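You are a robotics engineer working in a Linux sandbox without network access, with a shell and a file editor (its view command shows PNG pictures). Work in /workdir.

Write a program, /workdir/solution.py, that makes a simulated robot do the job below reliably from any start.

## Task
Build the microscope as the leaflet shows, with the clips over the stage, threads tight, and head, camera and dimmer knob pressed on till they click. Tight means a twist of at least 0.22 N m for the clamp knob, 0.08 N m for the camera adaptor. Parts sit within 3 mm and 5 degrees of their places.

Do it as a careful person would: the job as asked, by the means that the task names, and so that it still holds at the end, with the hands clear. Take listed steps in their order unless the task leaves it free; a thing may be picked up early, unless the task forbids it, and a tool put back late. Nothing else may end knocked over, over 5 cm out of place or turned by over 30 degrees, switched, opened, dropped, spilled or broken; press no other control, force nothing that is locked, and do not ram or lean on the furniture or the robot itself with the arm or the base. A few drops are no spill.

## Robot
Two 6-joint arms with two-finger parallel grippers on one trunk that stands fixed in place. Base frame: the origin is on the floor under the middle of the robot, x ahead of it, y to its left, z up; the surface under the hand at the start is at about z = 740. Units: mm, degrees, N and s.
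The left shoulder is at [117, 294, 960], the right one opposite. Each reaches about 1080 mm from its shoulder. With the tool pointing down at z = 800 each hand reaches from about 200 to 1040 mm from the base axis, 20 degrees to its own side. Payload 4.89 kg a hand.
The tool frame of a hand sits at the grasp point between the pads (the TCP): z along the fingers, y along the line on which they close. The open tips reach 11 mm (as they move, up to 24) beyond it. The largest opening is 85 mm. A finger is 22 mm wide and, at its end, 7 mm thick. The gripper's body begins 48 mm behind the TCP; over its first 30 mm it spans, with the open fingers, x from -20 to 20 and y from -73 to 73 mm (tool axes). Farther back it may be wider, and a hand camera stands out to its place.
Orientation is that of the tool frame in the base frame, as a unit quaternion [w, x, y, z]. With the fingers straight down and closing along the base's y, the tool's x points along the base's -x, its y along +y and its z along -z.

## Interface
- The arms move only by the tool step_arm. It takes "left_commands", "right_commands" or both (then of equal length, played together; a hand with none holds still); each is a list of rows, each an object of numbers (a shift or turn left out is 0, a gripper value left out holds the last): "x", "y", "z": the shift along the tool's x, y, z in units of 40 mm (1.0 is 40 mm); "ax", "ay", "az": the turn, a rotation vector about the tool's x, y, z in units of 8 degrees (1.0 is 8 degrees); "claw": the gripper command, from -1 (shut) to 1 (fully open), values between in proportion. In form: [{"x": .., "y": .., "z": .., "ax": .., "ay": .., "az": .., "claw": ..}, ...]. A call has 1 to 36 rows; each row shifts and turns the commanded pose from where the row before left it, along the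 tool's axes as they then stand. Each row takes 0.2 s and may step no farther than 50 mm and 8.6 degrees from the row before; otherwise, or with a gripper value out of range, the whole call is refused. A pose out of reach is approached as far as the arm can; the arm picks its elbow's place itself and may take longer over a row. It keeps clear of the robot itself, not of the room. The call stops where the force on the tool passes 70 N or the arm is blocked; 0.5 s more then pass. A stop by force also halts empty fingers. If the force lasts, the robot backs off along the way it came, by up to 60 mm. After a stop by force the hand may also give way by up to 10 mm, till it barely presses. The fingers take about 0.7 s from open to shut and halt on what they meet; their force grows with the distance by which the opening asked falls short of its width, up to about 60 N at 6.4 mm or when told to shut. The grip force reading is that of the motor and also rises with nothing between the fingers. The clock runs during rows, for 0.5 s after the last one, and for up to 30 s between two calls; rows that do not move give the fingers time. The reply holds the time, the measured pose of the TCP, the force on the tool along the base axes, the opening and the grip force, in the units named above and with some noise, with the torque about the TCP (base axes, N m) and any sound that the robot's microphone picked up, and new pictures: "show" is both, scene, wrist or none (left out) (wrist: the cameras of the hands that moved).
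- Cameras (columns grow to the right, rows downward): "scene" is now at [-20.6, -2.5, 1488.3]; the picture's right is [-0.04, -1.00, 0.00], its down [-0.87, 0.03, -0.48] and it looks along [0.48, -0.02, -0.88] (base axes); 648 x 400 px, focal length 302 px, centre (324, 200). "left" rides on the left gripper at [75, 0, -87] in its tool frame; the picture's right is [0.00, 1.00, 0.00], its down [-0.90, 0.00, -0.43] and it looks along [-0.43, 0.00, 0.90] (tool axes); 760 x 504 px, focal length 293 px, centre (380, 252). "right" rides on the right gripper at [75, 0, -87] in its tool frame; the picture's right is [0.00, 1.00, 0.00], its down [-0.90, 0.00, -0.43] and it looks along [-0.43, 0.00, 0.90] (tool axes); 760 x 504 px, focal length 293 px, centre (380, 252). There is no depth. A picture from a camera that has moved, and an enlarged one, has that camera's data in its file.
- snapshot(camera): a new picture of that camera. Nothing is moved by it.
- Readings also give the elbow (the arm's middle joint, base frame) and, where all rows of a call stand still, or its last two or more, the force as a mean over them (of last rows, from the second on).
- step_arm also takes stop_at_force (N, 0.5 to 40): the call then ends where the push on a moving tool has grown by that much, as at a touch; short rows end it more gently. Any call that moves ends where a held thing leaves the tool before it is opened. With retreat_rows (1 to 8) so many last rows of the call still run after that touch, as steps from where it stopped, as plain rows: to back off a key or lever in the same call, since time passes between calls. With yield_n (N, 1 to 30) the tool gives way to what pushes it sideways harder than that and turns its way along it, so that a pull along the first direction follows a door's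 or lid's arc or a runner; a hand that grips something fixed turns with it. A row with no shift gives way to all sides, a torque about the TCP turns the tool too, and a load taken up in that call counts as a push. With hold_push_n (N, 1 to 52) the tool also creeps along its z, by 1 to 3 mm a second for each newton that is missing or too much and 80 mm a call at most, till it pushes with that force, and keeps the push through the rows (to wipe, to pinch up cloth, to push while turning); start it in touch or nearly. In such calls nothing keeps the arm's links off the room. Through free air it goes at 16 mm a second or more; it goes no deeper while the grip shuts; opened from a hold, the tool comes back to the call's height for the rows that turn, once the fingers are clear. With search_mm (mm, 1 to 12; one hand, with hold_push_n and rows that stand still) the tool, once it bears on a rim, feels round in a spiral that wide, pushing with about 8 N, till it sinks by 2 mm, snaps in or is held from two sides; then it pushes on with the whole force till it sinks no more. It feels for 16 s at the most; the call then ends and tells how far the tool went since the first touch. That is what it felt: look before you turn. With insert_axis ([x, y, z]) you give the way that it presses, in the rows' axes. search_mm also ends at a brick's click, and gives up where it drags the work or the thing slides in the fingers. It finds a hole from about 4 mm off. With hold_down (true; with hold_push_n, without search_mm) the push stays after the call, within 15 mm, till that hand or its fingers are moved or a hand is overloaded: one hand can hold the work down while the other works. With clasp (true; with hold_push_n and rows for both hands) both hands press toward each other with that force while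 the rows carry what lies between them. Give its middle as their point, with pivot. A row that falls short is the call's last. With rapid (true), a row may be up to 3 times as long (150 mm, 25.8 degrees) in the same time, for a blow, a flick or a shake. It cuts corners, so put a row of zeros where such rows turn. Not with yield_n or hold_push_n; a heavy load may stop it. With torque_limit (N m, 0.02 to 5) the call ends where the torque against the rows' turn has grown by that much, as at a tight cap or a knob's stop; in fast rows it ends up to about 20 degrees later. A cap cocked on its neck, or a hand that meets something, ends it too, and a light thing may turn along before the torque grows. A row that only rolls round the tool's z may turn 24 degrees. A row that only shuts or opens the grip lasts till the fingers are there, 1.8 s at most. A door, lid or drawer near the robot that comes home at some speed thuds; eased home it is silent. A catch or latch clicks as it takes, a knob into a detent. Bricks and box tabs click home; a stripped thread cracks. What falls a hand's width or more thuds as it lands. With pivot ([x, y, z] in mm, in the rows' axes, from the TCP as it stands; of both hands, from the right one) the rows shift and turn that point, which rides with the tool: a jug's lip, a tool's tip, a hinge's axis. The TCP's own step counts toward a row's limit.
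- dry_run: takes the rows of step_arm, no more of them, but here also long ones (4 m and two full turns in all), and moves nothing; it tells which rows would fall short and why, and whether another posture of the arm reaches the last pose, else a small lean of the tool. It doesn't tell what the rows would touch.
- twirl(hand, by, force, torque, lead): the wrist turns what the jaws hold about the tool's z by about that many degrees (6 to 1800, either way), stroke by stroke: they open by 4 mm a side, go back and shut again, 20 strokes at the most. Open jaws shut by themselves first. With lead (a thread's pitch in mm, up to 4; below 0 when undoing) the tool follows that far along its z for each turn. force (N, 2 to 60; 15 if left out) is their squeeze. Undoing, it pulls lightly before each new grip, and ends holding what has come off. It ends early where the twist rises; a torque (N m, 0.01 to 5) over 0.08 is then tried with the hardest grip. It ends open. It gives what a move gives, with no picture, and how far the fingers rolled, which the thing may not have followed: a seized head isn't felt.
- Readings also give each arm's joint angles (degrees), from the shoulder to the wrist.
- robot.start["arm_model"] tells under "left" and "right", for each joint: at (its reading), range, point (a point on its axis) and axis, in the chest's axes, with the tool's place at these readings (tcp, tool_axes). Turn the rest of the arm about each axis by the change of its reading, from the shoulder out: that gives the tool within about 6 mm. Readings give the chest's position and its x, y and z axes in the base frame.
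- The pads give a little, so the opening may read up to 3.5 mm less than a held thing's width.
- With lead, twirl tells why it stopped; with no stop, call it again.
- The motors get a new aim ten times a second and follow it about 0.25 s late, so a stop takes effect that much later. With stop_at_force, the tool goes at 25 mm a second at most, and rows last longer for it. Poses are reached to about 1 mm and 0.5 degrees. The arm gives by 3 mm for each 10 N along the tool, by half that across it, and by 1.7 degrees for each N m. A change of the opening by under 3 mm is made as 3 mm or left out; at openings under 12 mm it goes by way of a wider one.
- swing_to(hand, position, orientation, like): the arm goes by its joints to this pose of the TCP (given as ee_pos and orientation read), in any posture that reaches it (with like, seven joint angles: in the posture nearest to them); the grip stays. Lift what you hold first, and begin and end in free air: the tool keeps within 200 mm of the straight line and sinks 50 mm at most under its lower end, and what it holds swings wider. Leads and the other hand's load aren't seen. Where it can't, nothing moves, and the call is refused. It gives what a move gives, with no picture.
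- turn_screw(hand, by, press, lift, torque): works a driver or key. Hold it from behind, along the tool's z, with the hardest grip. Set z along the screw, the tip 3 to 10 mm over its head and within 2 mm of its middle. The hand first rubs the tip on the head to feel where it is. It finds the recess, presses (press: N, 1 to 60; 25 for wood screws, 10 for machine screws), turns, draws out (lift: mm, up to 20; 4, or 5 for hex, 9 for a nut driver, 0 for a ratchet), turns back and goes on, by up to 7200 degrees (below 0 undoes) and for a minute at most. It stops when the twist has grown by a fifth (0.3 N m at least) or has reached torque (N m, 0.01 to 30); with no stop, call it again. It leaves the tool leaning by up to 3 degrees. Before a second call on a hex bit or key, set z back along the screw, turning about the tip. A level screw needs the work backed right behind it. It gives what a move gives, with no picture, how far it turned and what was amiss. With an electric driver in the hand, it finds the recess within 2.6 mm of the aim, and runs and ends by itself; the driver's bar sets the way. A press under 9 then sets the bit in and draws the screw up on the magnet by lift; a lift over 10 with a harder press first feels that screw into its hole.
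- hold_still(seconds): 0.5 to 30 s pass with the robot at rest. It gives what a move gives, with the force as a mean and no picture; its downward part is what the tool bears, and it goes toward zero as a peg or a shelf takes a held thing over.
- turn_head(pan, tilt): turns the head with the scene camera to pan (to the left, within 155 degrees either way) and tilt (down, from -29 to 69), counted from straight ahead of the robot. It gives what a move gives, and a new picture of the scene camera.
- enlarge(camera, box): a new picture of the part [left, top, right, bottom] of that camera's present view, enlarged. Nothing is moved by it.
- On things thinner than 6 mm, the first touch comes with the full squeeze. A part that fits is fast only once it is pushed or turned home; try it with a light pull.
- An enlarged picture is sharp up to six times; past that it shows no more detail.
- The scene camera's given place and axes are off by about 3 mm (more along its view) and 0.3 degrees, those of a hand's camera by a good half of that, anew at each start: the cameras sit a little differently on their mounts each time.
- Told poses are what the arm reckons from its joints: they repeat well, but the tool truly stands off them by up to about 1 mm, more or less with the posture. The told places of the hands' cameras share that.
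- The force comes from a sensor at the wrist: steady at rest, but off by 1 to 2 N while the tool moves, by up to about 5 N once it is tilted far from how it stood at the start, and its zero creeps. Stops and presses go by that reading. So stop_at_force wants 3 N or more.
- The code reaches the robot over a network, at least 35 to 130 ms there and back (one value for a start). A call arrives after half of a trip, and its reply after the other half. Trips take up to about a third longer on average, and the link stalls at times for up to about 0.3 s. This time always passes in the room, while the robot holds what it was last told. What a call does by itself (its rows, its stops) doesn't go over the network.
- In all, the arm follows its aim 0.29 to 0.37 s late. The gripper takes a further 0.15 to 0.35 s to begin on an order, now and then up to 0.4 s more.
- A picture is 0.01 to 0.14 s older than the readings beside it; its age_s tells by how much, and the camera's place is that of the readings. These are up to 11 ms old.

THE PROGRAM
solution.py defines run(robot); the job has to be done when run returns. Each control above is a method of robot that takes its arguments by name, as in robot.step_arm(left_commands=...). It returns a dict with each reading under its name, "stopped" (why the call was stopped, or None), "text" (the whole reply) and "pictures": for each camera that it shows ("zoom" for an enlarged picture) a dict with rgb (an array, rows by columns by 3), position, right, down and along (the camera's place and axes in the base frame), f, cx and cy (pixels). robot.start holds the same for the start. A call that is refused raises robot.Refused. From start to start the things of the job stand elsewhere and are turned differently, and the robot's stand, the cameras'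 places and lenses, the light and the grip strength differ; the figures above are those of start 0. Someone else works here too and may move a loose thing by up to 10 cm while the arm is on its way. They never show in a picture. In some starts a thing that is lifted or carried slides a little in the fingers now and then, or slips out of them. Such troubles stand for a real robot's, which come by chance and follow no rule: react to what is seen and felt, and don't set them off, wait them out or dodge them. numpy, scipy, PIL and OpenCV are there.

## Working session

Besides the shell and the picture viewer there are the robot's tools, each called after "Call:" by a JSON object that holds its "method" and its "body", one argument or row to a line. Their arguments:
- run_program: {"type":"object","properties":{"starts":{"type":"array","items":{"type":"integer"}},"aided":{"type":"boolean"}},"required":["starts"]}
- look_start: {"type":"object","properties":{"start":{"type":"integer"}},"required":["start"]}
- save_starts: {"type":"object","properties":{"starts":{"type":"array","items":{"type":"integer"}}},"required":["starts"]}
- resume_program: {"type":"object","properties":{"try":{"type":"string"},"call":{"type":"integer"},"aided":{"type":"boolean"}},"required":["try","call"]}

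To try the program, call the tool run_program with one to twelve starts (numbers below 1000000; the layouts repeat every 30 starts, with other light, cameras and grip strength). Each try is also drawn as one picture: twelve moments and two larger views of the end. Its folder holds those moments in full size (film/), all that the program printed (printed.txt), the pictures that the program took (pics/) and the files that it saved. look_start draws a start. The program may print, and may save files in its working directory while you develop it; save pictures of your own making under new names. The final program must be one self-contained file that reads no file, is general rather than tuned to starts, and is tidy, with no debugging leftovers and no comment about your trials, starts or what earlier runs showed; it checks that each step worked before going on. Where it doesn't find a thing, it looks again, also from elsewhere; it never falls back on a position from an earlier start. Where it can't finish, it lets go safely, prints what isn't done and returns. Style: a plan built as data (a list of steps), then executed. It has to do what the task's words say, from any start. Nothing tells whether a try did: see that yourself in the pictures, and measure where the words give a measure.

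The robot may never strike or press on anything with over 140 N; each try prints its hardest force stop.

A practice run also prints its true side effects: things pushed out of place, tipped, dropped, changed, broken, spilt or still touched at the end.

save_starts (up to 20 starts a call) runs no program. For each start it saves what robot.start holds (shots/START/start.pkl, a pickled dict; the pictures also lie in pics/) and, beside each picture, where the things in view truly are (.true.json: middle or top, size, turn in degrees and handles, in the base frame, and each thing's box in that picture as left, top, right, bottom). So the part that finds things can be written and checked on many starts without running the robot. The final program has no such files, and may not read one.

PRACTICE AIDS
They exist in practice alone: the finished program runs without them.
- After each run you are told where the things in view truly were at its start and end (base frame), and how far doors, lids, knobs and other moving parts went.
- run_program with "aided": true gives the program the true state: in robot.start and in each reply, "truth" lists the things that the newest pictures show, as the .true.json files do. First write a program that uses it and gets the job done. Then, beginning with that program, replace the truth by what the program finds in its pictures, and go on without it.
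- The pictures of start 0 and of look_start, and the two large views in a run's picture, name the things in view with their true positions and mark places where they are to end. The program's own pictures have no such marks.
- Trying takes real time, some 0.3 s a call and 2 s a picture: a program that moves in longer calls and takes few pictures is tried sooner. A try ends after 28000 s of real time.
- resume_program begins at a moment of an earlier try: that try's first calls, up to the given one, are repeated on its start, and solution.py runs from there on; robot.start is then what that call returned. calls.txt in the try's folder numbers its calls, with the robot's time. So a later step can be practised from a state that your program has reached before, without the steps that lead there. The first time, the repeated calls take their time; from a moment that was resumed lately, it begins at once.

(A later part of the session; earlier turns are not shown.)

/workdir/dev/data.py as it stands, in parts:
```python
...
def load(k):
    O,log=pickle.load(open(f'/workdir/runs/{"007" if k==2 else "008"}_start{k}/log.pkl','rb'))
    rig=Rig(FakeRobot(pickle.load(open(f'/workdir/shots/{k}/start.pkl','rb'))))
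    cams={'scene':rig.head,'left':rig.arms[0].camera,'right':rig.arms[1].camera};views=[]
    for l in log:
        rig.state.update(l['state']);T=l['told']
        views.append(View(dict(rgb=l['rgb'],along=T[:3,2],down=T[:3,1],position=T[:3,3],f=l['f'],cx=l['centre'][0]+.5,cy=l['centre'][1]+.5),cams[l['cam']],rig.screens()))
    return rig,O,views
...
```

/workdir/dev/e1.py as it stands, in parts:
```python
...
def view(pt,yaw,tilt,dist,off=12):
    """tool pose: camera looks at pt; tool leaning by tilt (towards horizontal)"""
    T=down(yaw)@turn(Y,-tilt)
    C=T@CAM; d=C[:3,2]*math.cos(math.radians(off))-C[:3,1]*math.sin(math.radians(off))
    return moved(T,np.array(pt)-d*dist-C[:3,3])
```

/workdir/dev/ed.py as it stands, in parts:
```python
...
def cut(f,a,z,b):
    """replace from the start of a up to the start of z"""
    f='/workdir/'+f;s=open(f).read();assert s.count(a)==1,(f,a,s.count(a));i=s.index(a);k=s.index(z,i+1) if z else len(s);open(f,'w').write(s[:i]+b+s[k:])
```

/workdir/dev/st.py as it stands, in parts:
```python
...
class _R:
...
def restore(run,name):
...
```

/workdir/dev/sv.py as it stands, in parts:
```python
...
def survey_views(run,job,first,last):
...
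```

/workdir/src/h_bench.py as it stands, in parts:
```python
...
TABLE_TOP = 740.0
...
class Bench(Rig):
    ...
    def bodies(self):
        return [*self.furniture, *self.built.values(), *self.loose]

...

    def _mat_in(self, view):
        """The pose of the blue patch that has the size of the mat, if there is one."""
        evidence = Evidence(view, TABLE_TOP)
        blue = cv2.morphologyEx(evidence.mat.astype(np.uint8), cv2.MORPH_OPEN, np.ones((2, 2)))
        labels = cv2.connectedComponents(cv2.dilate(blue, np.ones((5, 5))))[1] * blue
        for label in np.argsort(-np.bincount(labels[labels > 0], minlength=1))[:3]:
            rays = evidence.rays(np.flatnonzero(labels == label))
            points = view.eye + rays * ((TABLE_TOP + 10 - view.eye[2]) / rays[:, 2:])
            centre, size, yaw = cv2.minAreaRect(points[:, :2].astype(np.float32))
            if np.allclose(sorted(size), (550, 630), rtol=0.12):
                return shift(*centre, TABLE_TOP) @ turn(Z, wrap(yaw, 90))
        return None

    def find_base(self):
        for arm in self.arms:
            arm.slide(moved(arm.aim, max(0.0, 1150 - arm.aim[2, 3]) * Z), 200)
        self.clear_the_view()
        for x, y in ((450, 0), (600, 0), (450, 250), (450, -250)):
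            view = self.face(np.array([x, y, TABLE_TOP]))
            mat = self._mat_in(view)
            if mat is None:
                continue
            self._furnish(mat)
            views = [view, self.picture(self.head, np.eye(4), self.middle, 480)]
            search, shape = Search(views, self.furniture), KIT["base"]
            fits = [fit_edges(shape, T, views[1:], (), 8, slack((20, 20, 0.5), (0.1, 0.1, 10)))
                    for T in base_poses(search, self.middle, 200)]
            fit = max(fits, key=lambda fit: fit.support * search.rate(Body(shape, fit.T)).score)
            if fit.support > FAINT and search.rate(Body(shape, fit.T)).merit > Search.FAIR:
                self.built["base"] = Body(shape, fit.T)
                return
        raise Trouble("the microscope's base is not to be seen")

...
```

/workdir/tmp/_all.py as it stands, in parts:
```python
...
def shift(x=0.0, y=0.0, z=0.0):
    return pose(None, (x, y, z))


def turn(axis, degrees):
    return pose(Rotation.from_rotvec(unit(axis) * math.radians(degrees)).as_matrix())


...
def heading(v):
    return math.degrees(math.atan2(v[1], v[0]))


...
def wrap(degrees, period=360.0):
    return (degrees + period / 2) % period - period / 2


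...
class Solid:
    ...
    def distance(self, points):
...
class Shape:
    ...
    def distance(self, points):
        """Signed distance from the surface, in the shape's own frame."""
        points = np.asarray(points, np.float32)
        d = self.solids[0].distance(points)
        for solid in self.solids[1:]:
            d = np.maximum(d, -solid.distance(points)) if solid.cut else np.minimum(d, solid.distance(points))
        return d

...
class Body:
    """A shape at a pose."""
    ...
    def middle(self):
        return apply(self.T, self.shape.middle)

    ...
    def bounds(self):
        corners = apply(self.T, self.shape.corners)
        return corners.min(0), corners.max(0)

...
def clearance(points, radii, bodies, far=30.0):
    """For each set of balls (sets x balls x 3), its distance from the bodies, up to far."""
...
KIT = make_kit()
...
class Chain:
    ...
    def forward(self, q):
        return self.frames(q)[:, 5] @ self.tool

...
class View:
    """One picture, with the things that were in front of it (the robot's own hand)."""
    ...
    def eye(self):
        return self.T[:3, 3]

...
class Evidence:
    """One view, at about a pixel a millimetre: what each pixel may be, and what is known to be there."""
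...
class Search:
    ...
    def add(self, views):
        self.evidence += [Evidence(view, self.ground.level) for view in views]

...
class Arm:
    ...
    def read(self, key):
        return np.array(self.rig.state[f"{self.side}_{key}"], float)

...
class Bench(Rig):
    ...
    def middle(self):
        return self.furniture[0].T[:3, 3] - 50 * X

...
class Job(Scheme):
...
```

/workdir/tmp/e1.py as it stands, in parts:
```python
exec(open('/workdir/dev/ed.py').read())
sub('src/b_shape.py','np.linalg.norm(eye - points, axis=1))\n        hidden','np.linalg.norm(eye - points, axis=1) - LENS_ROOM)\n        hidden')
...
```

```bash
cd /workdir && echo '{"bail":3600,"troubles":16}' > tmp/cfg.json && cp -r src tmp/src_018 && cat dev/t2.py dev/st.py dev/sv.py dev/tx.sh dev/sum.sh dev/lg.sh dev/v.py; ls runs/018_start18 runs/018_start18/pics; ls shots | tr '\n' ' '
```

```text
exec(open('/workdir/dev/sv.py').read())
seen=set()
for d in sorted(glob.glob('/workdir/runs/01[3-6]_start*'))[::-1]:
    run=os.path.basename(d);k=int(run.split('start')[1])
    if k in seen or not os.path.exists(d+'/s00.pkl'): continue
    job=restore(run,'s00');true=job.base.T.copy()
    items=[x for x in survey_views(run,job,1,12)][:2]
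    if len(items)<2 or 'scene' not in items[0][0] or 'zoom' not in items[1][0]: continue
    seen.add(k)
    job.head.mount=np.eye(4);job.head.tint=None
    scr=[b for a in job.arms for b in a.bodies(a.parking)]
    views=[View(x[1],job.head,scr) for x in items]
    mat=job._mat_in(views[0]);job._furnish(mat);out=[];t0=time.time()
    for rep in range(4):
        search, shape = Search(views, job.furniture), KIT["base"]
        fits = [fit_edges(shape, T, views[1:], (), 8, slack((20, 20, 0.5), (0.1, 0.1, 10))) for T in base_poses(search,job.middle,200)]
        fit = max(fits, key=lambda fit: fit.support * search.rate(Body(shape, fit.T)).score)
        out.append((round(fit.support,2),*np.round(gap(fit.T,true)).astype(int).tolist(),sum(gap(f.T,true)[0]<9 and gap(f.T,true)[1]<2 for f in fits)))
    print(run,out,round((time.time()-t0)/4,1),flush=True)
exec(open('/workdir/dev/lib.py').read())
class _R:
    def __init__(s,start): s.start=start
def restore(run,name):
    k=int(run.split('start')[1]);S=pickle.load(open(f'/workdir/runs/{run}/{name}.pkl','rb'));P=S
    if 'job' in S: S=S['job']
    job=Job(_R(pickle.load(open(f'/workdir/shots/{k%30}/start.pkl' if not os.path.exists(f'/workdir/runs/{run}/start.pkl') else f'/workdir/runs/{run}/start.pkl','rb'))))
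    B=lambda x:Body(KIT[x[0]],x[1].copy())
    job.furniture=[B(x) for x in S['furniture']];job.loose=[B(x) for x in S['loose']];job.built={k:B(x) for k,x in S['built'].items()}
    cams={c.name:c for c in (job.head,job.arms[0].camera,job.arms[1].camera)}
    for c,(m,t,s) in zip(cams.values(),S['mounts']): c.mount,c.tint,c.seat=m,t,s
    job.todo=[s for s in PLAN if s.name in S['todo']];job.state.update(S['state'])
    for a,aim,l in zip(job.arms,S['aims'],S['loads']): a.aim=aim;a.load=l and B(l)
    job.views=[]
    shapes={s.name:s for s in (FINGER,INNER_LINK,OUTER_LINK,PALM)}
    for v in P.get('views',[]):
        w=View.__new__(View);w.rgb=cv2.imdecode(v['png'],1);w.camera=cams[v['cam']];w.told=v['told'];w.f=v['f'];w.centre=v['centre'];w.size=np.array(w.rgb.shape[1::-1]);w.screens=[Body(shapes[n],T) for n,T in v['screens']]
        job.views.append(w)
    job.noted=[B(x) for x in P.get('bodies',[])];job.words=P.get('words')
    return job
def why_room(arm,T,opening=None):
    job=arm.rig;poses=T[None];q,ok=arm.chain.solve(poses);balls=arm.chain.balls(q);mv=arm.chain.ball_joints>0;other=arm.other.bodies()
    print('q',q[0].round(),ok,'links/things',clearance(balls[:,mv],arm.chain.ball_radii[mv]+10,job.bodies,35),'links/other',clearance(balls[:,mv],arm.chain.ball_radii[mv]+10,other,35),'hand/other',clearance(apply(poses,HAND_BALLS[:,:3]),HAND_BALLS[:,3]+10,other,35),'self',arm.chain.self_clearance(balls,poses)-15,'hand',hand_room(poses,arm.opening if opening is None else opening,[*job.bodies,*job.stand],arm.load))
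exec(open('/workdir/dev/st.py').read())
def survey_views(run,job,first,last):
    cams={c.name:c for c in (job.head,job.arms[0].camera,job.arms[1].camera)};out=[]
    for f in sorted(glob.glob(f'/workdir/runs/{run}/pics/*.json')):
        if f.endswith('true.json'): continue
        k=int(os.path.basename(f)[:3])
        if not first<=k<=last: continue
        d=json.load(open(f));d['rgb']=cv2.imread(f[:-4]+'png')[:,:,::-1];p=np.array(d['position'])
        out.append((os.path.basename(f),d))
    return out
def stock_views(run,job):
    """The views of the first survey, with their cameras and the hands' fingers as screens."""
    out=[];items=survey_views(run,job,0,200);k=[i for i,(n,d) in enumerate(items) if 'scene' in n][2]
    for n,d in items[k+1:k+19]:
        if 'zoom' not in n: break
        T=camera_pose(d)
        if T[2,3]>1400: out.append(View(d,job.head,[b for a in job.arms for b in a.bodies(a.parking)]));continue
        side=0 if len(out)<10 else 1;arm=job.arms[side];tool=T@inverse(arm.camera.seat)
        out.append(View(d,arm.camera,arm.bodies(tool)+arm.other.bodies(arm.other.parking)))
    return out
#!/bin/bash
# dev/tx.sh RUN side from to
awk -v a=$3 -v b=$4 '/^#[0-9]+ /{n=substr($1,2)+0} n>=a&&n<=b' runs/$1/texts.txt | grep -v "^chest\|^head pan\|_elbow\|joints allow\|^$([ $2 = left ] && echo right || echo left)_\|joint angles" | cut -c1-420 | tr '\n' ' ' | sed -E "s/ #/\n#/g; s/$2_//g"; echo
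#!/bin/bash
# dev/sum.sh NNN
for d in $(ls -d /workdir/runs/$1_start* | sort -t t -k3 -n); do echo "=== $(basename $d) $(grep '^== ' $d/log.txt | tail -n1) | $(tail -n1 $d/log.txt) | $(cat $d/printed.txt | tr '\n' ' ' | cut -c1-200)"; awk '/^== /{s=$2} /TROUBLE|stock|JOLT|LAY|prepare|microscope|Error|heard: (thud|crack)|thud/{print "  [" s "]" $0}' $d/log.txt | cut -c1-${W:-150}; done
#!/bin/bash
# dev/lg.sh RUN [from [to]]
sed -E 's/stopped in row ([0-9]+) \([a-z]+ hand\): the force on the tool changed by as much as was asked[^|]*\|.*(heard: .*)?/touch@\1/; s/(left|right) joints allow a turn about the tool.s z of: \[[^]]*\]( \/ )?//; s/  +/ /g' runs/$1/log.txt | grep -v '^ *\(File\|~\|\^\|Traceback\|self\.\|try\|job\.\|raise\)' | cut -c1-${W:-260} | sed -n "${2:-1},${3:-\$}p"
# dev/v.py RUN n n n ... -> tmp/a.png
import sys,glob,cv2,numpy as np,os
ims=[];run=None
for a in sys.argv[1:]:
    if '_start' in a: run=a
    else: ims+=[cv2.imread(f) for f in sorted(glob.glob(f'/workdir/runs/{run}/n{int(a):03d}_*.jpg'))]
w=int(os.environ.get('W',506));cols=int(os.environ.get('C',3))
ims=[cv2.resize(i,(w,w*504//760),interpolation=cv2.INTER_AREA) for i in ims]
while len(ims)%cols: ims.append(ims[0]*0)
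cv2.imwrite('/workdir/tmp/a.png',np.vstack([np.hstack(ims[i:i+cols]) for i in range(0,len(ims),cols)]))
runs/018_start18:
calls.txt
film
film.png
log.txt
pics
printed.txt
solution.py
start.pkl
t01.pkl
texts.txt

runs/018_start18/pics:
000_left.json
000_left.png
000_right.json
000_right.png
000_scene.json
000_scene.png
006_scene.json
006_scene.png
007_scene.json
007_scene.png
008_scene.json
008_scene.png
009_scene.json
009_scene.png
012_scene.json
012_scene.png
013_scene.json
013_scene.png
014_scene.json
014_scene.png
015_scene.json
015_scene.png
018_scene.json
018_scene.png
019_scene.json
019_scene.png
020_scene.json
020_scene.png
021_scene.json
021_scene.png
0 1 10 11 12 13 14 15 16 17 18 19 2 3 4 5 6 7 8 9 
```

```bash
cd /workdir && cat dev/lib.py | head -40; python - <<'E'
import cv2,numpy as np
ims=[cv2.imread(f'runs/018_start18/pics/{k:03d}_scene.png') for k in (6,7,8,9)]
cv2.imwrite('tmp/a.png',np.vstack([np.hstack(ims[:2]),np.hstack(ims[2:])]))
E
```

```text
import glob,pickle,json,time,sys,os
_src=''.join(open(f).read() for f in sorted(glob.glob('/workdir/src/*.py')))
open('/workdir/tmp/_all.py','w').write(_src)
exec(compile(_src,'/workdir/tmp/_all.py','exec'))
np.set_printoptions(precision=2,suppress=True,linewidth=170)
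def overlay(view,bodies,screens=(),color=(255,0,255),most=900,gamma=.75,im=None):
    if im is None: im=(255*(view.rgb/255.)**gamma).astype('u1')
    for b in bodies:
        t=Trace(b,view,[s for s in screens if s is not b],1,most)
        if t.count:
            for p in view.project(apply(b.T,t.local))[0]:
                cv2.circle(im,(int(p[0]*16),int(p[1]*16)),14,color,-1,cv2.LINE_AA,4)
    return im
def sheet(ims,out,cols=4,sc=1.0):
    h=max(i.shape[0] for i in ims);w=max(i.shape[1] for i in ims)
    ims=[np.pad(i,((0,h-i.shape[0]),(0,w-i.shape[1]),(0,0))) for i in ims]
    while len(ims)%cols: ims.append(ims[0]*0)
    im=np.vstack([np.hstack(ims[i:i+cols]) for i in range(0,len(ims),cols)])
    if sc!=1: im=cv2.resize(im,None,fx=sc,fy=sc,interpolation=cv2.INTER_AREA)
    cv2.imwrite(out,im[:,:,::-1])
```

View /workdir/tmp/a.png

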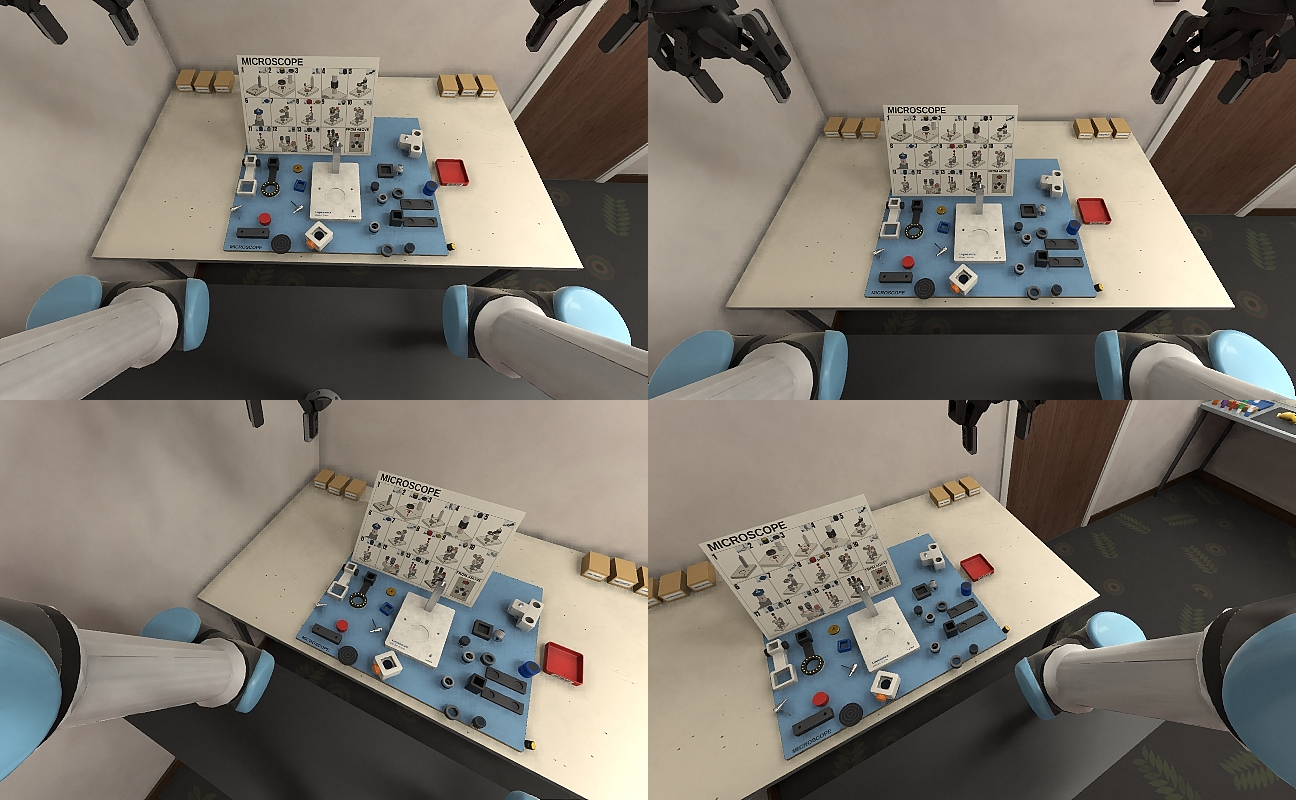

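```bash
cd /workdir && cat dev/ed.py && python - <<'E'
exec(open('dev/ed.py').read())
cut('src/h_bench.py','''    def _mat_in(self, view):''','''    def find_base(self):''','''    def _mat_in(self, view):
        """The pose of the blue patches that together have the size of the mat, if there are such."""
        evidence = Evidence(view, TABLE_TOP)
        blue = cv2.morphologyEx(evidence.mat.astype(np.uint8), cv2.MORPH_OPEN, np.ones((2, 2)))
        labels = cv2.connectedComponents(cv2.dilate(blue, np.ones((5, 5))))[1] * blue
        counts, patches = np.bincount(labels[labels > 0], minlength=1), []
        for label in np.argsort(-counts)[:min((counts > 40).sum(), 8)]:
            rays = evidence.rays(np.flatnonzero(labels == label))
            patches.append((view.eye + rays * ((TABLE_TOP + 10 - view.eye[2]) / rays[:, 2:]))[:, :2].astype(np.float32))
        for count in (1, 2, 3):
            for chosen in itertools.combinations(patches, count):
                centre, size, yaw = cv2.minAreaRect(np.concatenate(chosen))
                if np.allclose(sorted(size), (550, 630), rtol=0.12):
                    return shift(*centre, TABLE_TOP) @ turn(Z, wrap(yaw, 90))
        return None

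''')
E
grep -n "def find_base" -B3 -A3 src/h_bench.py
cat > dev/t3.py <<'E'
exec(open('/workdir/dev/sv.py').read())
seen=set()
for d in sorted(glob.glob('/workdir/runs/01[3-8]_start*'))[::-1]:
    run=os.path.basename(d);k=int(run.split('start')[1])
    if k in seen or not os.path.exists(d+'/start.pkl'): continue
    job=Job(_R(pickle.load(open(d+'/start.pkl','rb'))))
    items=[x for x in survey_views(run,job,1,9) if 'scene' in x[0]]
    seen.add(k)
    scr=[b for a in job.arms for b in a.bodies(a.parking)]
    true=None
    if os.path.exists(d+'/s00.pkl'): true=pickle.load(open(d+'/s00.pkl','rb'))['furniture'][0][1]
    for n,x in items:
        mat=job._mat_in(View(x,job.head,scr))
        print(run,n,mat if mat is None else (mat[:2,3].round(),round(heading(mat[:3,0]),1)),None if true is None else true[:2,3].round())
E
OMP_NUM_THREADS=1 python dev/t3.py
```

```text
def sub(f,a,b):
    f='/workdir/'+f;s=open(f).read();assert s.count(a)==1,(f,a,s.count(a));open(f,'w').write(s.replace(a,b))
def cut(f,a,z,b):
    """replace from the start of a up to the start of z"""
    f='/workdir/'+f;s=open(f).read();assert s.count(a)==1,(f,a,s.count(a));i=s.index(a);k=s.index(z,i+1) if z else len(s);open(f,'w').write(s[:i]+b+s[k:])
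84-                    return shift(*centre, TABLE_TOP) @ turn(Z, wrap(yaw, 90))
85-        return None
86-
87:    def find_base(self):
88-        for arm in self.arms:
89-            arm.slide(moved(arm.aim, max(0.0, 1150 - arm.aim[2, 3]) * Z), 200)
90-        self.clear_the_view()
018_start7 006_scene.json (array([575., -24.]), 0.4) [570. -25.]
018_start44 006_scene.json (array([636.,  19.]), -0.0) [645.  27.]
018_start39 006_scene.json (array([537., -75.]), 1.6) [546. -75.]
018_start33 006_scene.json (array([640., -78.]), -0.4) [646. -74.]
018_start18 006_scene.json (array([538., -36.]), -0.1) None
018_start18 007_scene.json (array([537., -34.]), -0.1) None
018_start18 008_scene.json (array([540., -37.]), -0.1) None
018_start18 009_scene.json (array([539., -30.]), -0.2) None
018_start10 006_scene.json (array([491.,  77.]), -0.0) [495.  76.]
017_start17 006_scene.json (array([591.,  19.]), -0.0) [596.  26.]
017_start16 006_scene.json (array([490., -29.]), 0.1) [496. -24.]
017_start15 006_scene.json (array([587.,  22.]), -0.0) [596.  26.]
017_start14 006_scene.json (array([634.,  25.]), 0.1) [645.  25.]
016_start9 006_scene.json (array([531., -79.]), 0.5) [544. -75.]
016_start8 006_scene.json (array([495., 117.]), -0.1) [496. 124.]
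016_start12 006_scene.json (array([486., -30.]), -0.2) [496. -26.]
016_start11 006_scene.json (array([588.,  23.]), 0.4) [596.  24.]
015_start6 006_scene.json (array([637., -78.]), -0.1) [645. -73.]
015_start5 006_scene.json (array([589., -23.]), 0.6) [595. -26.]
015_start4 006_scene.json (array([640.,  18.]), 0.0) [646.  26.]
015_start2 006_scene.json (array([543., -80.]), 0.3) [545. -74.]
015_start1 006_scene.json (array([588.,  68.]), 0.1) [596.  73.]
013_start3 006_scene.json (array([640., -80.]), -0.3) [646. -73.]
013_start19 006_scene.json (array([536.,  21.]), 0.1) [544.  27.]
013_start13 006_scene.json (array([591.,  22.]), -0.4) [595.  24.]
013_start0 006_scene.json (array([486.,  20.]), -0.1) [495.  25.]
```

```bash
cd /workdir && grep -n "^== " runs/018_start7/log.txt | head -8; W=420 bash dev/lg.sh 018_start7 | sed -n '/^== 2/,/^== 3/p' | head -40; awk -v a=157 -v b=160 '/^#[0-9]+ /{n=substr($1,2)+0} n>=a&&n<=b' runs/018_start7/texts.txt | grep -v "^chest\|^head pan" | cut -c1-400
```

```text
2:== 0 dimmer knob call 67 t 118 real 213
19:== 1 stage plate call 90 t 192 real 288
35:== 2 left stage clip call 114 t 239 real 353
87:== 3 right stage clip call 181 t 393 real 599
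143:== 4 long spacer call 229 t 501 real 730
177:== 5 ring light call 256 t 554 real 812
212:== 6 short spacer call 283 t 608 real 899
247:== 7 focus arm call 311 t 665 real 975
== 2 left stage clip call 114 t 239 real 353
 253s inspect True [437.1 202.6 757.6] 87.90 ERR [-0.3 0.9 0.8] tilt 88 90 [9]
 253s move right w 14 open 28.00 cost 12.53 slants [2. 3.] tip [-0.2 -3. 10.5] cam 97 to [ 731. -264. 756.] 89
 275s hover 0.19 [-0.55 0.83 0.38] 0.27 ERR [-0.9 1.7 1.2] tilt 88 90 [10]
 280s grip 14.10 14 40.5 [-0.3 -0.8 -0.3]
 304s inspect True [ 747.8 -278.8 758.3] 80.90 ERR [-1.5 -3.3 2. ] tilt 81 90 [11]
 304s move right w 14.40 open 28.40 cost 19.38 slants [21. 60.] tip [-0.8 -2.9 32.6] cam 169 to [519. 24. 757.] 0
 310s hover 0.23 [0.49 0.57 0.25] 0.97 ERR [-1.2 -2.7 2.1] tilt 82 90 [12]
 316s grip 14.10 14.40 53.9 [ 0.2 -2.6 2.6]
 331s track 0.52 270 [-0.25 1.15 0. ] -0.03
 331s track 0.59 180 [-0.36 0.06 -0. ] 0.03
 331s line up 0.50 257 [ 1.39 -0.94 0.36]
 331s load [0.24, 0.11, 0.13, 0.28, 0.27, 0.11, 0.25, 0.19, 0.14, 0.13, 0.11, 0.14] 512 [-1.24 0.66 0.08] [ 0.04 0.28 -1.23] ERR [-2.9 0.4 0.7] tilt 1 9 yaw 20.10 PRIOR [-2. -0.4 0.3] [13]
 336s touch 15.11 14 [-0.3 1.1 1.7]
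 # 156 step_arm 10 3 | the right tool went since the first touch: [2.4, 0.5, -14.7] / stopped in row 3 (right hand): it sank and bears again, or is held from two sides; the commanded pose is now the measured one
 347s searched 0.46 [0.1 0.7 3.5]
 # 157 step_arm 14 | the right forearm leant on something, up to 33 N / hardest press of base, trunk or arm so far: 33 N
 348s down 0.29 [-5.3 0.6 13.4]
 # 158 step_arm | the right forearm leant on something, up to 33 N / hardest press of base, trunk or arm so far: 33 N
 # 159 step_arm | the right forearm leant on something, up to 17 N / heard: thud / hardest press of base, trunk or arm so far: 33 N
 352s track 0.52 234 [ 3.24 -1. 0. ] 0.03
 352s track 0.46 94 [-0.71 0.2 -0. ] 0.04
 352s line up 0.48 155 [-1.27 -0.43 0.2 ]
 352s check [0.32, 0.18, 0.17, 0.12] 514 [0. 0.48 0.42] [ 0.03 0.46 -0.95] lean 0.34 1.43 ERR [-4.9 1.5 -0.4] tilt 0 0 yaw 24.10 [14]
 352s colours 0.06 0.42
 352s move left w 14.40 open 28.40 cost 5.77 slants [0. 0.] tip [ 0. 0. 25.3] cam -86 to [521. 25. 757.] 0
 # 163 step_arm | hardest press of base, trunk or arm so far: 33 N
 362s TROUBLE the right hand was held up on its way
 362s track 0.54 275 [-1.45 -0.36 0. ] -0.33
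 362s track 0.50 78 [-0.08 -0.51 0. ] -0.02
 362s line up 0.74 93 [-2.26 1.11 0.27]
 362s check [0.29, 0.18, 0.14, 0.09] 518 [-0.03 0.17 0.26] [-0. 0.03 -1.36] lean 0.30 0.46 ERR [-6.4 0.2 -0.6] tilt 0 0 yaw 22.40 [15]
 362s colours 0.00 0.26
 362s move right w 14.40 open 28.40 cost 5.96 slants [0. 0.] tip [ 0. 0. 25.3] cam -87 to [520. 24. 757.] 0
 # 167 step_arm | hardest press of base, trunk or arm so far: 33 N
 # 168 step_arm | hardest press of base, trunk or arm so far: 33 N
 # 169 step_arm | hardest press of base, trunk or arm so far: 33 N
 # 170 step_arm | hardest press of base, trunk or arm so far: 33 N
 375s hover 0.29 [-0.67 1.18 -0.64] 0.28 ERR [-7.1 1.3 -1.2] tilt 0 0 yaw 22.10 [16]
 # 172 step_arm | hardest press of base, trunk or arm so far: 33 N
#157 step_arm {'stop_at_force': 14}
t: 348.5
left_ee_pos: [546.8, 126.9, 893.3]
left_orientation: [0.232, 0.734, 0.562, -0.302]
left_force: [-1.9, -0.3, 1.1]
left_moment: [0.12, -0.19, 0.16]
left_opening: 62.7
left_gripper_force: 0.0
left_joint angles: [-0.6, 20.3, 0.0, 112.9, 118.2, 47.3, -111.6]
left_elbow: [207.0, 415.1, 1359.2]
right_ee_pos: [501.8, 28.7, 802.6]
right_orientation: [0.508, 0.099, 0.854, -0.045]
right_force: [-5.3, 0.6, 13.4]
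right_moment: [-0.16, 0.01, -0.11]
right_opening: 13.6
right_gripper_force: 53.7
right_joint angles: [50.3, 51.2, 0.0, 110.8, 202.6, 140.8, 43.7]
right_elbow: [266.2, -161.1, 1226.1]
right joints allow a turn about the tool's z of: [130.0, -220.0]
the right forearm leant on something, up to 33 N
hardest press of base, trunk or arm so far: 33 N
#158 step_arm {}
t: 350.5
left_ee_pos: [546.9, 127.0, 893.2]
left_orientation: [0.232, 0.734, 0.562, -0.302]
left_force: [-1.9, -0.6, 1.1]
left_mean force: [-2.06, -0.56, 1.26]
left_moment: [0.16, -0.2, 0.17]
left_opening: 62.7
left_gripper_force: 0.0
left_joint angles: [-0.6, 20.3, 0.0, 112.9, 118.2, 47.3, -111.6]
left_elbow: [207.0, 415.1, 1359.2]
right_ee_pos: [501.9, 28.8, 803.2]
right_orientation: [0.509, 0.1, 0.854, -0.044]
right_force: [-0.8, 0.6, 1.3]
right_mean force: [-0.8, 0.61, 1.35]
right_moment: [-0.06, 0.09, -0.07]
right_opening: 20.5
right_gripper_force: 0.1
right_joint angles: [50.3, 51.1, 0.0, 110.9, 202.7, 140.8, 43.7]
right_elbow: [266.1, -161.0, 1227.0]
right joints allow a turn about the tool's z of: [130.0, -220.0]
the right forearm leant on something, up to 33 N
hardest press of base, trunk or arm so far: 33 N
#159 step_arm {}
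t: 352.0
left_ee_pos: [547.0, 127.0, 893.1]
left_orientation: [0.232, 0.734, 0.562, -0.302]
left_force: [-2.1, 0.0, 1.2]
left_moment: [0.1, -0.22, 0.2]
left_opening: 62.7
left_gripper_force: 0.1
left_joint angles: [-0.6, 20.3, 0.0, 112.9, 118.2, 47.3, -111.6]
left_elbow: [207.0, 415.1, 1359.2]
right_ee_pos: [463.4, 37.2, 816.4]
right_orientation: [0.505, 0.098, 0.856, -0.048]
right_force: [-0.2, 1.4, 1.0]
right_moment: [-0.11, 0.08, -0.19]
right_opening: 20.5
right_gripper_force: 0.0
right_joint angles: [54.2, 47.7, 0.0, 113.5, 197.4, 143.1, 48.7]
right_elbow: [237.9, -161.0, 1245.9]
right joints allow a turn about the tool's z of: [120.0, -220.0]
the right forearm leant on something, up to 17 N
heard: thud
hardest press of base, trunk or arm so far: 33 N
```

```bash
cd /workdir && cat > tmp/q.py <<'E'
exec(open('/workdir/dev/st.py').read())
job=restore('018_start7','n014')
arm=job.arms[1]
q=np.array([50.3, 51.2, 110.8, 202.6, 140.8, 43.7])
print(arm.chain.forward(q[None])[0][:3,3])
balls=arm.chain.balls(q[None])[0]
for j,b,r in zip(arm.chain.ball_joints,balls,arm.chain.ball_radii):
    if j<2: continue
    d=sorted((float(x.distance(b[None])[0]-r),x.shape.name) for x in job.bodies)[:3]
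    print(j,b.round(),r,[(round(a),n) for a,n in d])
for b in job.loose: print(b.shape.name,b.middle.round(),b.bounds[1][2].round())
P=pickle.load(open('/workdir/runs/018_start7/n014.pkl','rb'))
print([(t['name'],t.get('centre')) for t in P['truth']])
print(job.state['arm_model']['right'])
E
OMP_NUM_THREADS=1 python tmp/q.py; ls runs/018_start7/film; python - <<'E'
import json
for t in json.load(open('/workdir/shots/7/pics/000_scene.true.json')):
    print(t['name'],t.get('centre') or t.get('top'),t.get('size'))
E
```

```text
[502.15  28.67 802.52]
2 [ 270. -156. 1206.] 45.0 [(367, 'zoom body'), (387, 'camera'), (404, 'eyepiece')]
2 [ 277. -148. 1173.] 45.0 [(334, 'zoom body'), (352, 'camera'), (371, 'eye cup')]
2 [ 284. -139. 1140.] 45.0 [(300, 'zoom body'), (318, 'camera'), (339, 'eye cup')]
2 [ 291. -131. 1107.] 45.0 [(267, 'zoom body'), (283, 'camera'), (307, 'eye cup')]
2 [ 298. -123. 1073.] 45.0 [(234, 'zoom body'), (249, 'camera'), (275, 'eye cup')]
2 [ 305. -114. 1040.] 45.0 [(202, 'zoom body'), (214, 'camera'), (242, 'dimmer knob')]
2 [ 312. -106. 1007.] 45.0 [(171, 'zoom body'), (180, 'camera'), (208, 'dimmer knob')]
2 [319. -98. 973.] 45.0 [(141, 'zoom body'), (146, 'camera'), (175, 'dimmer knob')]
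2 [326. -89. 940.] 45.0 [(112, 'camera'), (114, 'zoom body'), (143, 'dimmer knob')]
2 [332. -81. 907.] 45.0 [(79, 'camera'), (90, 'zoom body'), (110, 'clamp knob')]
2 [339. -73. 874.] 45.0 [(44, 'camera'), (72, 'zoom body'), (77, 'clamp knob')]
2 [375. -94. 854.] 45.0 [(27, 'zoom body'), (37, 'camera'), (45, 'dimmer knob')]
2 [358. -80. 854.] 45.0 [(28, 'camera'), (48, 'zoom body'), (55, 'dimmer knob')]
2 [340. -65. 854.] 45.0 [(23, 'camera'), (56, 'clamp knob'), (59, 'mat')]
2 [323. -51. 854.] 45.0 [(22, 'camera'), (50, 'clamp knob'), (59, 'mat')]
2 [306. -36. 854.] 45.0 [(26, 'camera'), (48, 'clamp knob'), (59, 'mat')]
3 [229.  -6. 831.] 45.0 [(56, 'table'), (57, 'camera'), (60, 'mat')]
3 [243.  10. 850.] 45.0 [(65, 'camera'), (66, 'clamp knob'), (69, 'mat')]
3 [257.  27. 868.] 45.0 [(74, 'clamp knob'), (79, 'camera'), (81, 'mat')]
3 [270.  43. 887.] 45.0 [(87, 'clamp knob'), (96, 'mat'), (96, 'camera')]
3 [284.  60. 905.] 45.0 [(103, 'clamp knob'), (108, 'short spacer'), (113, 'mat')]
4 [265.  78. 935.] 45.0 [(136, 'short spacer'), (141, 'clamp knob'), (145, 'mat')]
4 [289.  73. 921.] 45.0 [(118, 'short spacer'), (121, 'clamp knob'), (129, 'mat')]
4 [314.  68. 908.] 45.0 [(102, 'clamp knob'), (102, 'short spacer'), (114, 'mat')]
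4 [338.  63. 894.] 45.0 [(86, 'clamp knob'), (91, 'short spacer'), (100, 'mat')]
4 [362.  58. 881.] 45.0 [(74, 'clamp knob'), (78, 'base'), (86, 'short spacer')]
head [ 607. -189.  780.] 805.0
zoom body [ 444. -170.  786.] 823.0
ring light [566. 180. 763.] 777.0
focus arm [551. 265. 769.] 787.0
long spacer [461. 142. 770.] 790.0
clamp knob [336.   6. 760.] 771.0
camera [322. -61. 768.] 787.0
eye tube [ 545. -302.  768.] 787.0
eye tube [ 518. -208.  768.] 787.0
eye cup [ 359. -210.  758.] 768.0
column washer [609.  99. 753.] 757.0
eye cup [ 359. -280.  758.] 767.0
camera adaptor [ 647. -291.  763.] 777.0
short spacer [313. 131. 755.] 770.0
eyepiece [ 419. -245.  771.] 790.0
eyepiece [ 389. -385.  752.] 765.0
stage clip [421. 242. 757.] 766.0
stage clip [520.  42. 775.] 794.0
[('stage plate', [495.0, -25.0, 774.0]), ('stage clip', [421.0, 243.0, 756.0]), ('stage clip', [526.0, 40.0, 776.0]), ('long spacer', [462.0, 143.0, 770.0]), ('short spacer', [314.0, 132.0, 756.0]), ('ring light', [566.0, 180.0, 764.0]), ('focus arm', [551.0, 266.0, 768.0]), ('column washer', [610.0, 100.0, 754.0]), ('zoom body', [445.0, -170.0, 787.0]), ('eye tube', [546.0, -302.0, 769.0]), ('eyepiece', [420.0, -245.0, 770.0]), ('eye cup', [360.0, -210.0, 759.0]), ('eye tube', [520.0, -208.0, 769.0]), ('eyepiece', [390.0, -385.0, 753.0]), ('eye cup', [360.0, -280.0, 759.0]), ('dimmer knob', [440.0, -75.0, 780.0])]
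{'at': [-0.04, 13.75, 0.0, 91.93, 105.69, 90.0, -0.06], 'range': [[-170.0, 170.0], [-95.0, 112.0], [0.0, 0.0], [2.0, 164.0], [-66.0, 273.0], [-170.0, 170.0], [-175.0, 175.0]], 'point': [[60.0, -420.0, 0.0], [60.1, -282.0, 0.0], [60.1, -282.0, 0.0], [161.0, -413.1, 412.8], [538.4, -413.4, 306.8], [538.5, -286.4, 306.8], [638.5, -286.4, 206.8]], 'axis': [[0.0, 0.0, 1.0], [0.0008, 1.0, 0.0], [0.0, 0.0, 0.0], [0.0008, 1.0, 0.0], [-0.0008, -1.0, 0.0], [-1.0, 0.0008, 0.0], [0.0, 0.0, -1.0]], 'slides': [False, False, False, False, False, False, False], 'tcp': [638.6, -286.4, 64.8], 'tool_axes': [[-1.0, -0.0003, 0.0], [-0.0003, 1.0, 0.0], [0.0, 0.0, -1.0]]}
00_0s.png
01_76s.png
02_166s.png
03_349s.png
04_539s.png
05_1022s.png
06_1258s.png
07_1651s.png
08_1913s.png
09_2305s.png
10_2557s.png
11_2958s.pngTraceback (most recent call last):
  File "<stdin>", line 3, in <module>
TypeError: string indices must be integers, not 'str'
```

View /workdir/runs/018_start7/film/03_349s.png

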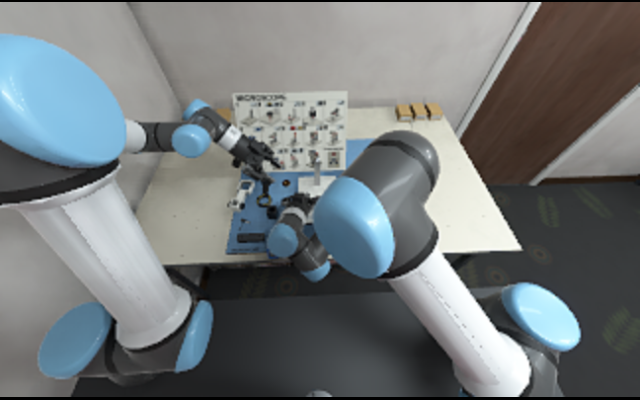

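```bash
cd /workdir && python - <<'E'
import json
d=json.load(open('/workdir/shots/7/pics/000_scene.true.json'))
print(d.keys() if isinstance(d,dict) else len(d))
for k,v in d.items():
    if isinstance(v,list):
        for t in v: print(t.get('name'),t.get('centre') or t.get('top'),t.get('size'))
E
grep -n "#15[3-6] " -A22 runs/018_start7/texts.txt | grep "#\|right_ee\|right_joint an\|right_force\|leant"; grep -rl "leant on" runs/*/log.txt
```

```text
dict_keys(['time_s', 'things'])
stage plate [380.0, 110.0, 756.0] [56.0, 56.0, 12.0]
stage clip [421.0, 243.0, 756.0] [14.0, 47.0, 36.0]
stage clip [437.0, 204.0, 756.0] [14.0, 47.0, 36.0]
long spacer [462.0, 143.0, 770.0] [34.0, 34.0, 40.0]
short spacer [314.0, 132.0, 756.0] [34.0, 34.0, 16.0]
ring light [566.0, 180.0, 764.0] [58.0, 141.0, 28.0]
focus arm [551.0, 266.0, 768.0] [56.0, 139.0, 36.0]
column washer [610.0, 100.0, 754.0] [32.0, 32.0, 8.0]
zoom body [445.0, -171.0, 787.0] [65.0, 54.0, 74.0]
eye tube [546.0, -302.0, 769.0] [28.0, 28.0, 38.0]
eyepiece [420.0, -245.0, 770.0] [26.0, 26.0, 37.0]
eye cup [360.0, -210.0, 759.0] [35.0, 35.0, 18.0]
eye tube [520.0, -208.0, 769.0] [28.0, 28.0, 38.0]
eyepiece [390.0, -385.0, 753.0] [26.0, 26.0, 37.0]
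eye cup [360.0, -280.0, 759.0] [35.0, 35.0, 18.0]
dimmer knob [340.0, -132.0, 757.0] [20.0, 20.0, 15.0]
2067:#154 step_arm {'stop_at_force': 5}
2077-right_ee_pos: [499.6, 28.4, 822.2]
2079-right_force: [-0.5, 0.9, 1.8]
2083-right_joint angles: [50.1, 47.6, 0.0, 112.3, 199.7, 139.6, 44.0]
2089:#155 step_arm {'stop_at_force': 5}
2099-right_ee_pos: [499.9, 28.4, 817.8]
2101-right_force: [-0.3, 1.1, 1.7]
2105-right_joint angles: [50.1, 48.2, 0.0, 112.1, 200.3, 139.6, 43.9]
2112:#156 step_arm {'hold_push_n': 10, 'search_mm': 3}
2123-right_ee_pos: [502.1, 28.7, 803.0]
2125-right_force: [0.1, 0.7, 3.5]
2130-right_joint angles: [50.2, 50.6, 0.0, 111.1, 201.7, 140.2, 43.6]
runs/018_start7/log.txt
```

```bash
cd /workdir && W=640 C=2 python dev/v.py 018_start7 13 14
```

```text
(no output)
```

View /workdir/tmp/a.png

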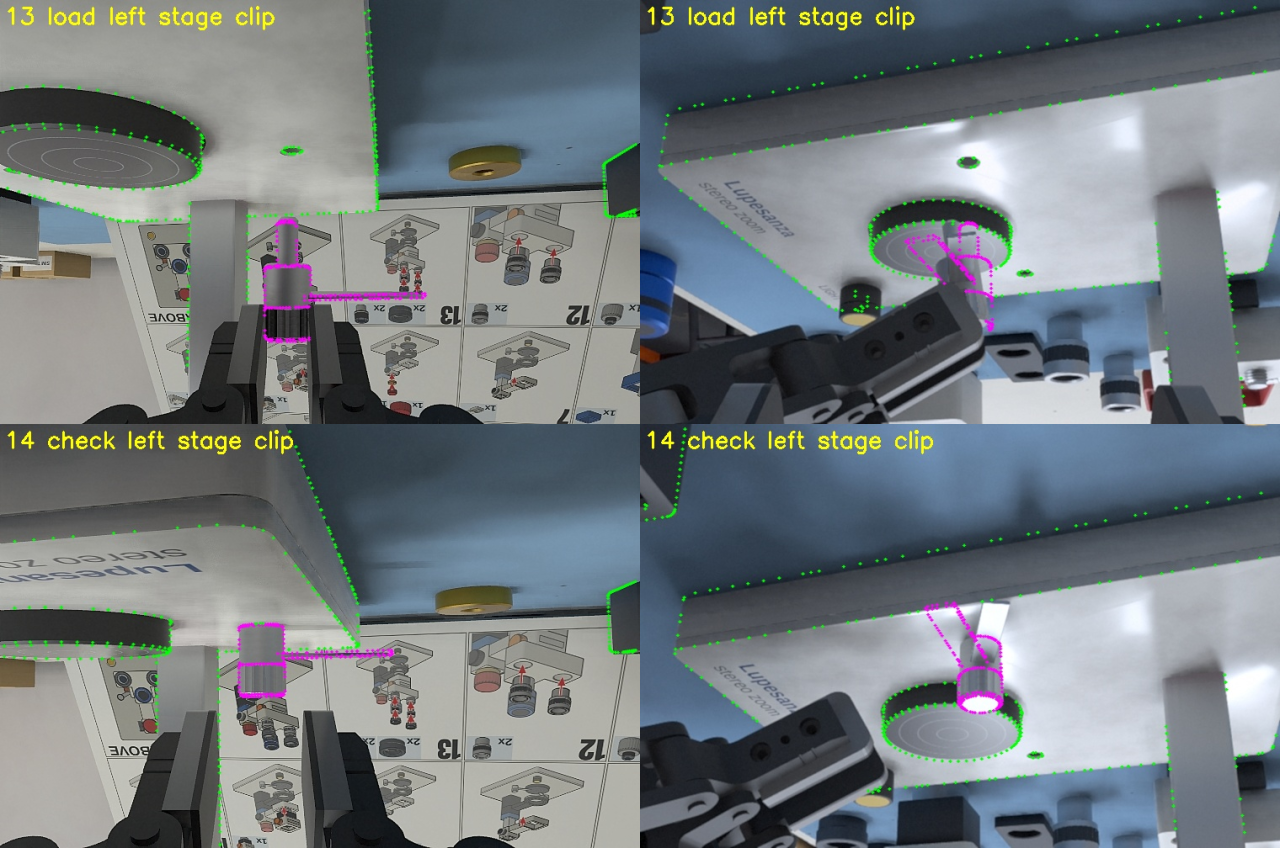

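```bash
cd /workdir && cat > dev/clr.py <<'E'
exec(open('/workdir/dev/st.py').read())
import re
rows=[]
for d in sorted(glob.glob('/workdir/runs/01[3-9]_start*')):
    run=os.path.basename(d);ss=sorted(glob.glob(d+'/s[0-9][0-9].pkl'))
    if not ss or not os.path.exists(d+'/texts.txt'): continue
    states=[pickle.load(open(s,'rb')) for s in ss];job=restore(run,'s00') if os.path.exists(d+'/s00.pkl') else None
    if job is None: continue
    calls=re.split(r'^#(\d+) ',open(d+'/texts.txt').read(),flags=re.M)[1:]
    calls=[(int(a),b) for a,b in zip(calls[::2],calls[1::2])]
    for S,nxt in zip(states,states[1:]):
        keep=[Body(KIT[n],T) for n,T in S['furniture']+list(S['built'].values())]+[Body(KIT[n],T) for n,T in nxt['loose']]
        keep=[b for b in keep if b.shape.name not in('wall','leaflet')]
        for arm in job.arms:
            these=[(n,json.loads(re.search(arm.side+r'_joint angles: (.*)',t).group(1))) for n,t in calls if S['call']<n<=nxt['call'] and 'joint angles' in t]
            if not these: continue
            q=np.array([x[1] for x in these])[:,arm.chain.moving];balls=arm.chain.balls(q)
            groups={'forearm':slice(-26,-15),'fore-end':slice(-15,-10),'w1':slice(-10,-5),'w2':slice(-5,None)}
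            for g,sl in groups.items():
                c=clearance(balls[:,sl],arm.chain.ball_radii[sl],keep,80.)
                k=c.argmin()
                if c[k]<60:
                    nm=min(keep,key=lambda b:b.distance(balls[k,sl]).min()).shape.name
                    rows.append((g,round(float(c[k])),run,these[k][0],arm.side,nm))
for g in ('forearm','fore-end','w1','w2'):
    r=sorted(x for x in rows if x[0]==g);print(g,len(r))
    for x in r[:8]: print('  ',x[1:])
E
OMP_NUM_THREADS=1 python dev/clr.py
```

```text
forearm 7
   (34, '018_start33', 615, 'left', 'camera')
   (41, '018_start10', 326, 'right', 'zoom body')
   (44, '018_start7', 157, 'right', 'camera')
   (51, '017_start16', 714, 'left', 'eyepiece')
   (56, '013_start0', 659, 'left', 'eye tube')
   (56, '016_start12', 687, 'left', 'camera')
   (57, '018_start33', 308, 'left', 'mat')
fore-end 20
   (21, '013_start0', 659, 'left', 'camera')
   (22, '018_start7', 157, 'right', 'camera')
   (28, '016_start12', 687, 'left', 'camera')
   (29, '018_start10', 326, 'right', 'zoom body')
   (31, '018_start44', 715, 'left', 'camera')
   (35, '017_start16', 714, 'left', 'eyepiece')
   (35, '018_start33', 615, 'left', 'camera')
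   (36, '018_start33', 308, 'left', 'mat')
w1 26
   (32, '016_start7', 575, 'right', 'head')
   (36, '017_start10', 203, 'right', 'base')
   (38, '018_start33', 308, 'left', 'table')
   (39, '018_start33', 658, 'right', 'eyepiece')
   (40, '016_start9', 519, 'right', 'eyepiece')
   (40, '018_start10', 326, 'right', 'clamp knob')
   (41, '018_start7', 485, 'right', 'eye tube')
   (44, '018_start33', 465, 'right', 'scrap tray')
w2 151
   (19, '016_start9', 649, 'right', 'head')
   (19, '018_start39', 644, 'right', 'head')
   (20, '015_start6', 577, 'right', 'head')
   (24, '013_start0', 555, 'right', 'head')
   (24, '013_start0', 632, 'right', 'head')
   (26, '016_start12', 607, 'right', 'head')
   (31, '015_start2', 109, 'right', 'base')
   (31, '017_start10', 279, 'left', 'base')
```

```bash
cd /workdir && awk -v a=162 -v b=164 '/^#[0-9]+ /{n=substr($1,2)+0} n>=a&&n<=b' runs/018_start7/texts.txt | grep -v "^chest\|^head pan\|_force\|_moment" | cut -c1-400; grep -n "held up" -B6 -A3 runs/018_start39/log.txt | cut -c1-420; grep -l "held up" runs/01*/log.txt
```

```text
#163 step_arm {}
t: 361.8
left_ee_pos: [547.0, 126.9, 893.1]
left_orientation: [0.232, 0.734, 0.562, -0.302]
left_opening: 62.7
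left_joint angles: [-0.6, 20.3, 0.0, 112.9, 118.2, 47.3, -111.6]
left_elbow: [207.0, 415.1, 1359.2]
right_ee_pos: [349.3, -297.4, 1303.1]
right_orientation: [-0.006, -0.003, 1.0, -0.002]
right_opening: 20.5
right_joint angles: [-2.1, -21.4, 0.0, 82.3, 60.3, 90.2, -2.4]
right_elbow: [-94.9, -406.9, 1355.9]
right joints allow a turn about the tool's z of: [170.0, -170.0]
hardest press of base, trunk or arm so far: 33 N
197-== 10 zoom body call 408 t 1043 real 1648
198- 1055s inspect True [309.9 -42.1 786.4] 0.10 ERR [ 2.3 -1.5 -0.6] tilt 0 0 yaw 0.40 [50]
199- 1055s move right w 54 open 68.00 cost 3.51 slants [0. 0.] tip [ 0.   0.  52.5] cam 90 to [448. -76. 833.] 0
200- 1060s hover 0.47 [-0.59  0.49  0.52] 0.22 ERR [ 1.6 -0.9 -0.1] tilt 0 0 yaw 0.30 [51]
201- 1066s grip 54.10 54 55.9 [-0.3  0.3  0. ]
202-   # 423 step_arm | left hand out of reach, approached as far as the arm can: row 19 (row 19: the arm would meet the robot's body; short by 23.0 mm and 3.0 degrees)
203: 1083s TROUBLE the left hand was held up on its way
204- 1105s inspect True [310.8 -42.5 787.3] 0.50 ERR [ 2.1 -0.7  0.4] tilt 0 0 yaw 0.50 [52]
205- 1105s move right w 54 open 68.00 cost 3.53 slants [0. 0.] tip [ 0.   0.  52.5] cam -90 to [448. -76. 833.] 0
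206- 1110s hover 0.41 [0.06 0.15 0.34] 0.72 ERR [ 2.1 -1.3  0.7] tilt 0 0 yaw 0.60 [53]
runs/010_start0/log.txt
runs/012_start19/log.txt
runs/013_start0/log.txt
runs/015_start7/log.txt
runs/018_start39/log.txt
runs/018_start7/log.txt
```

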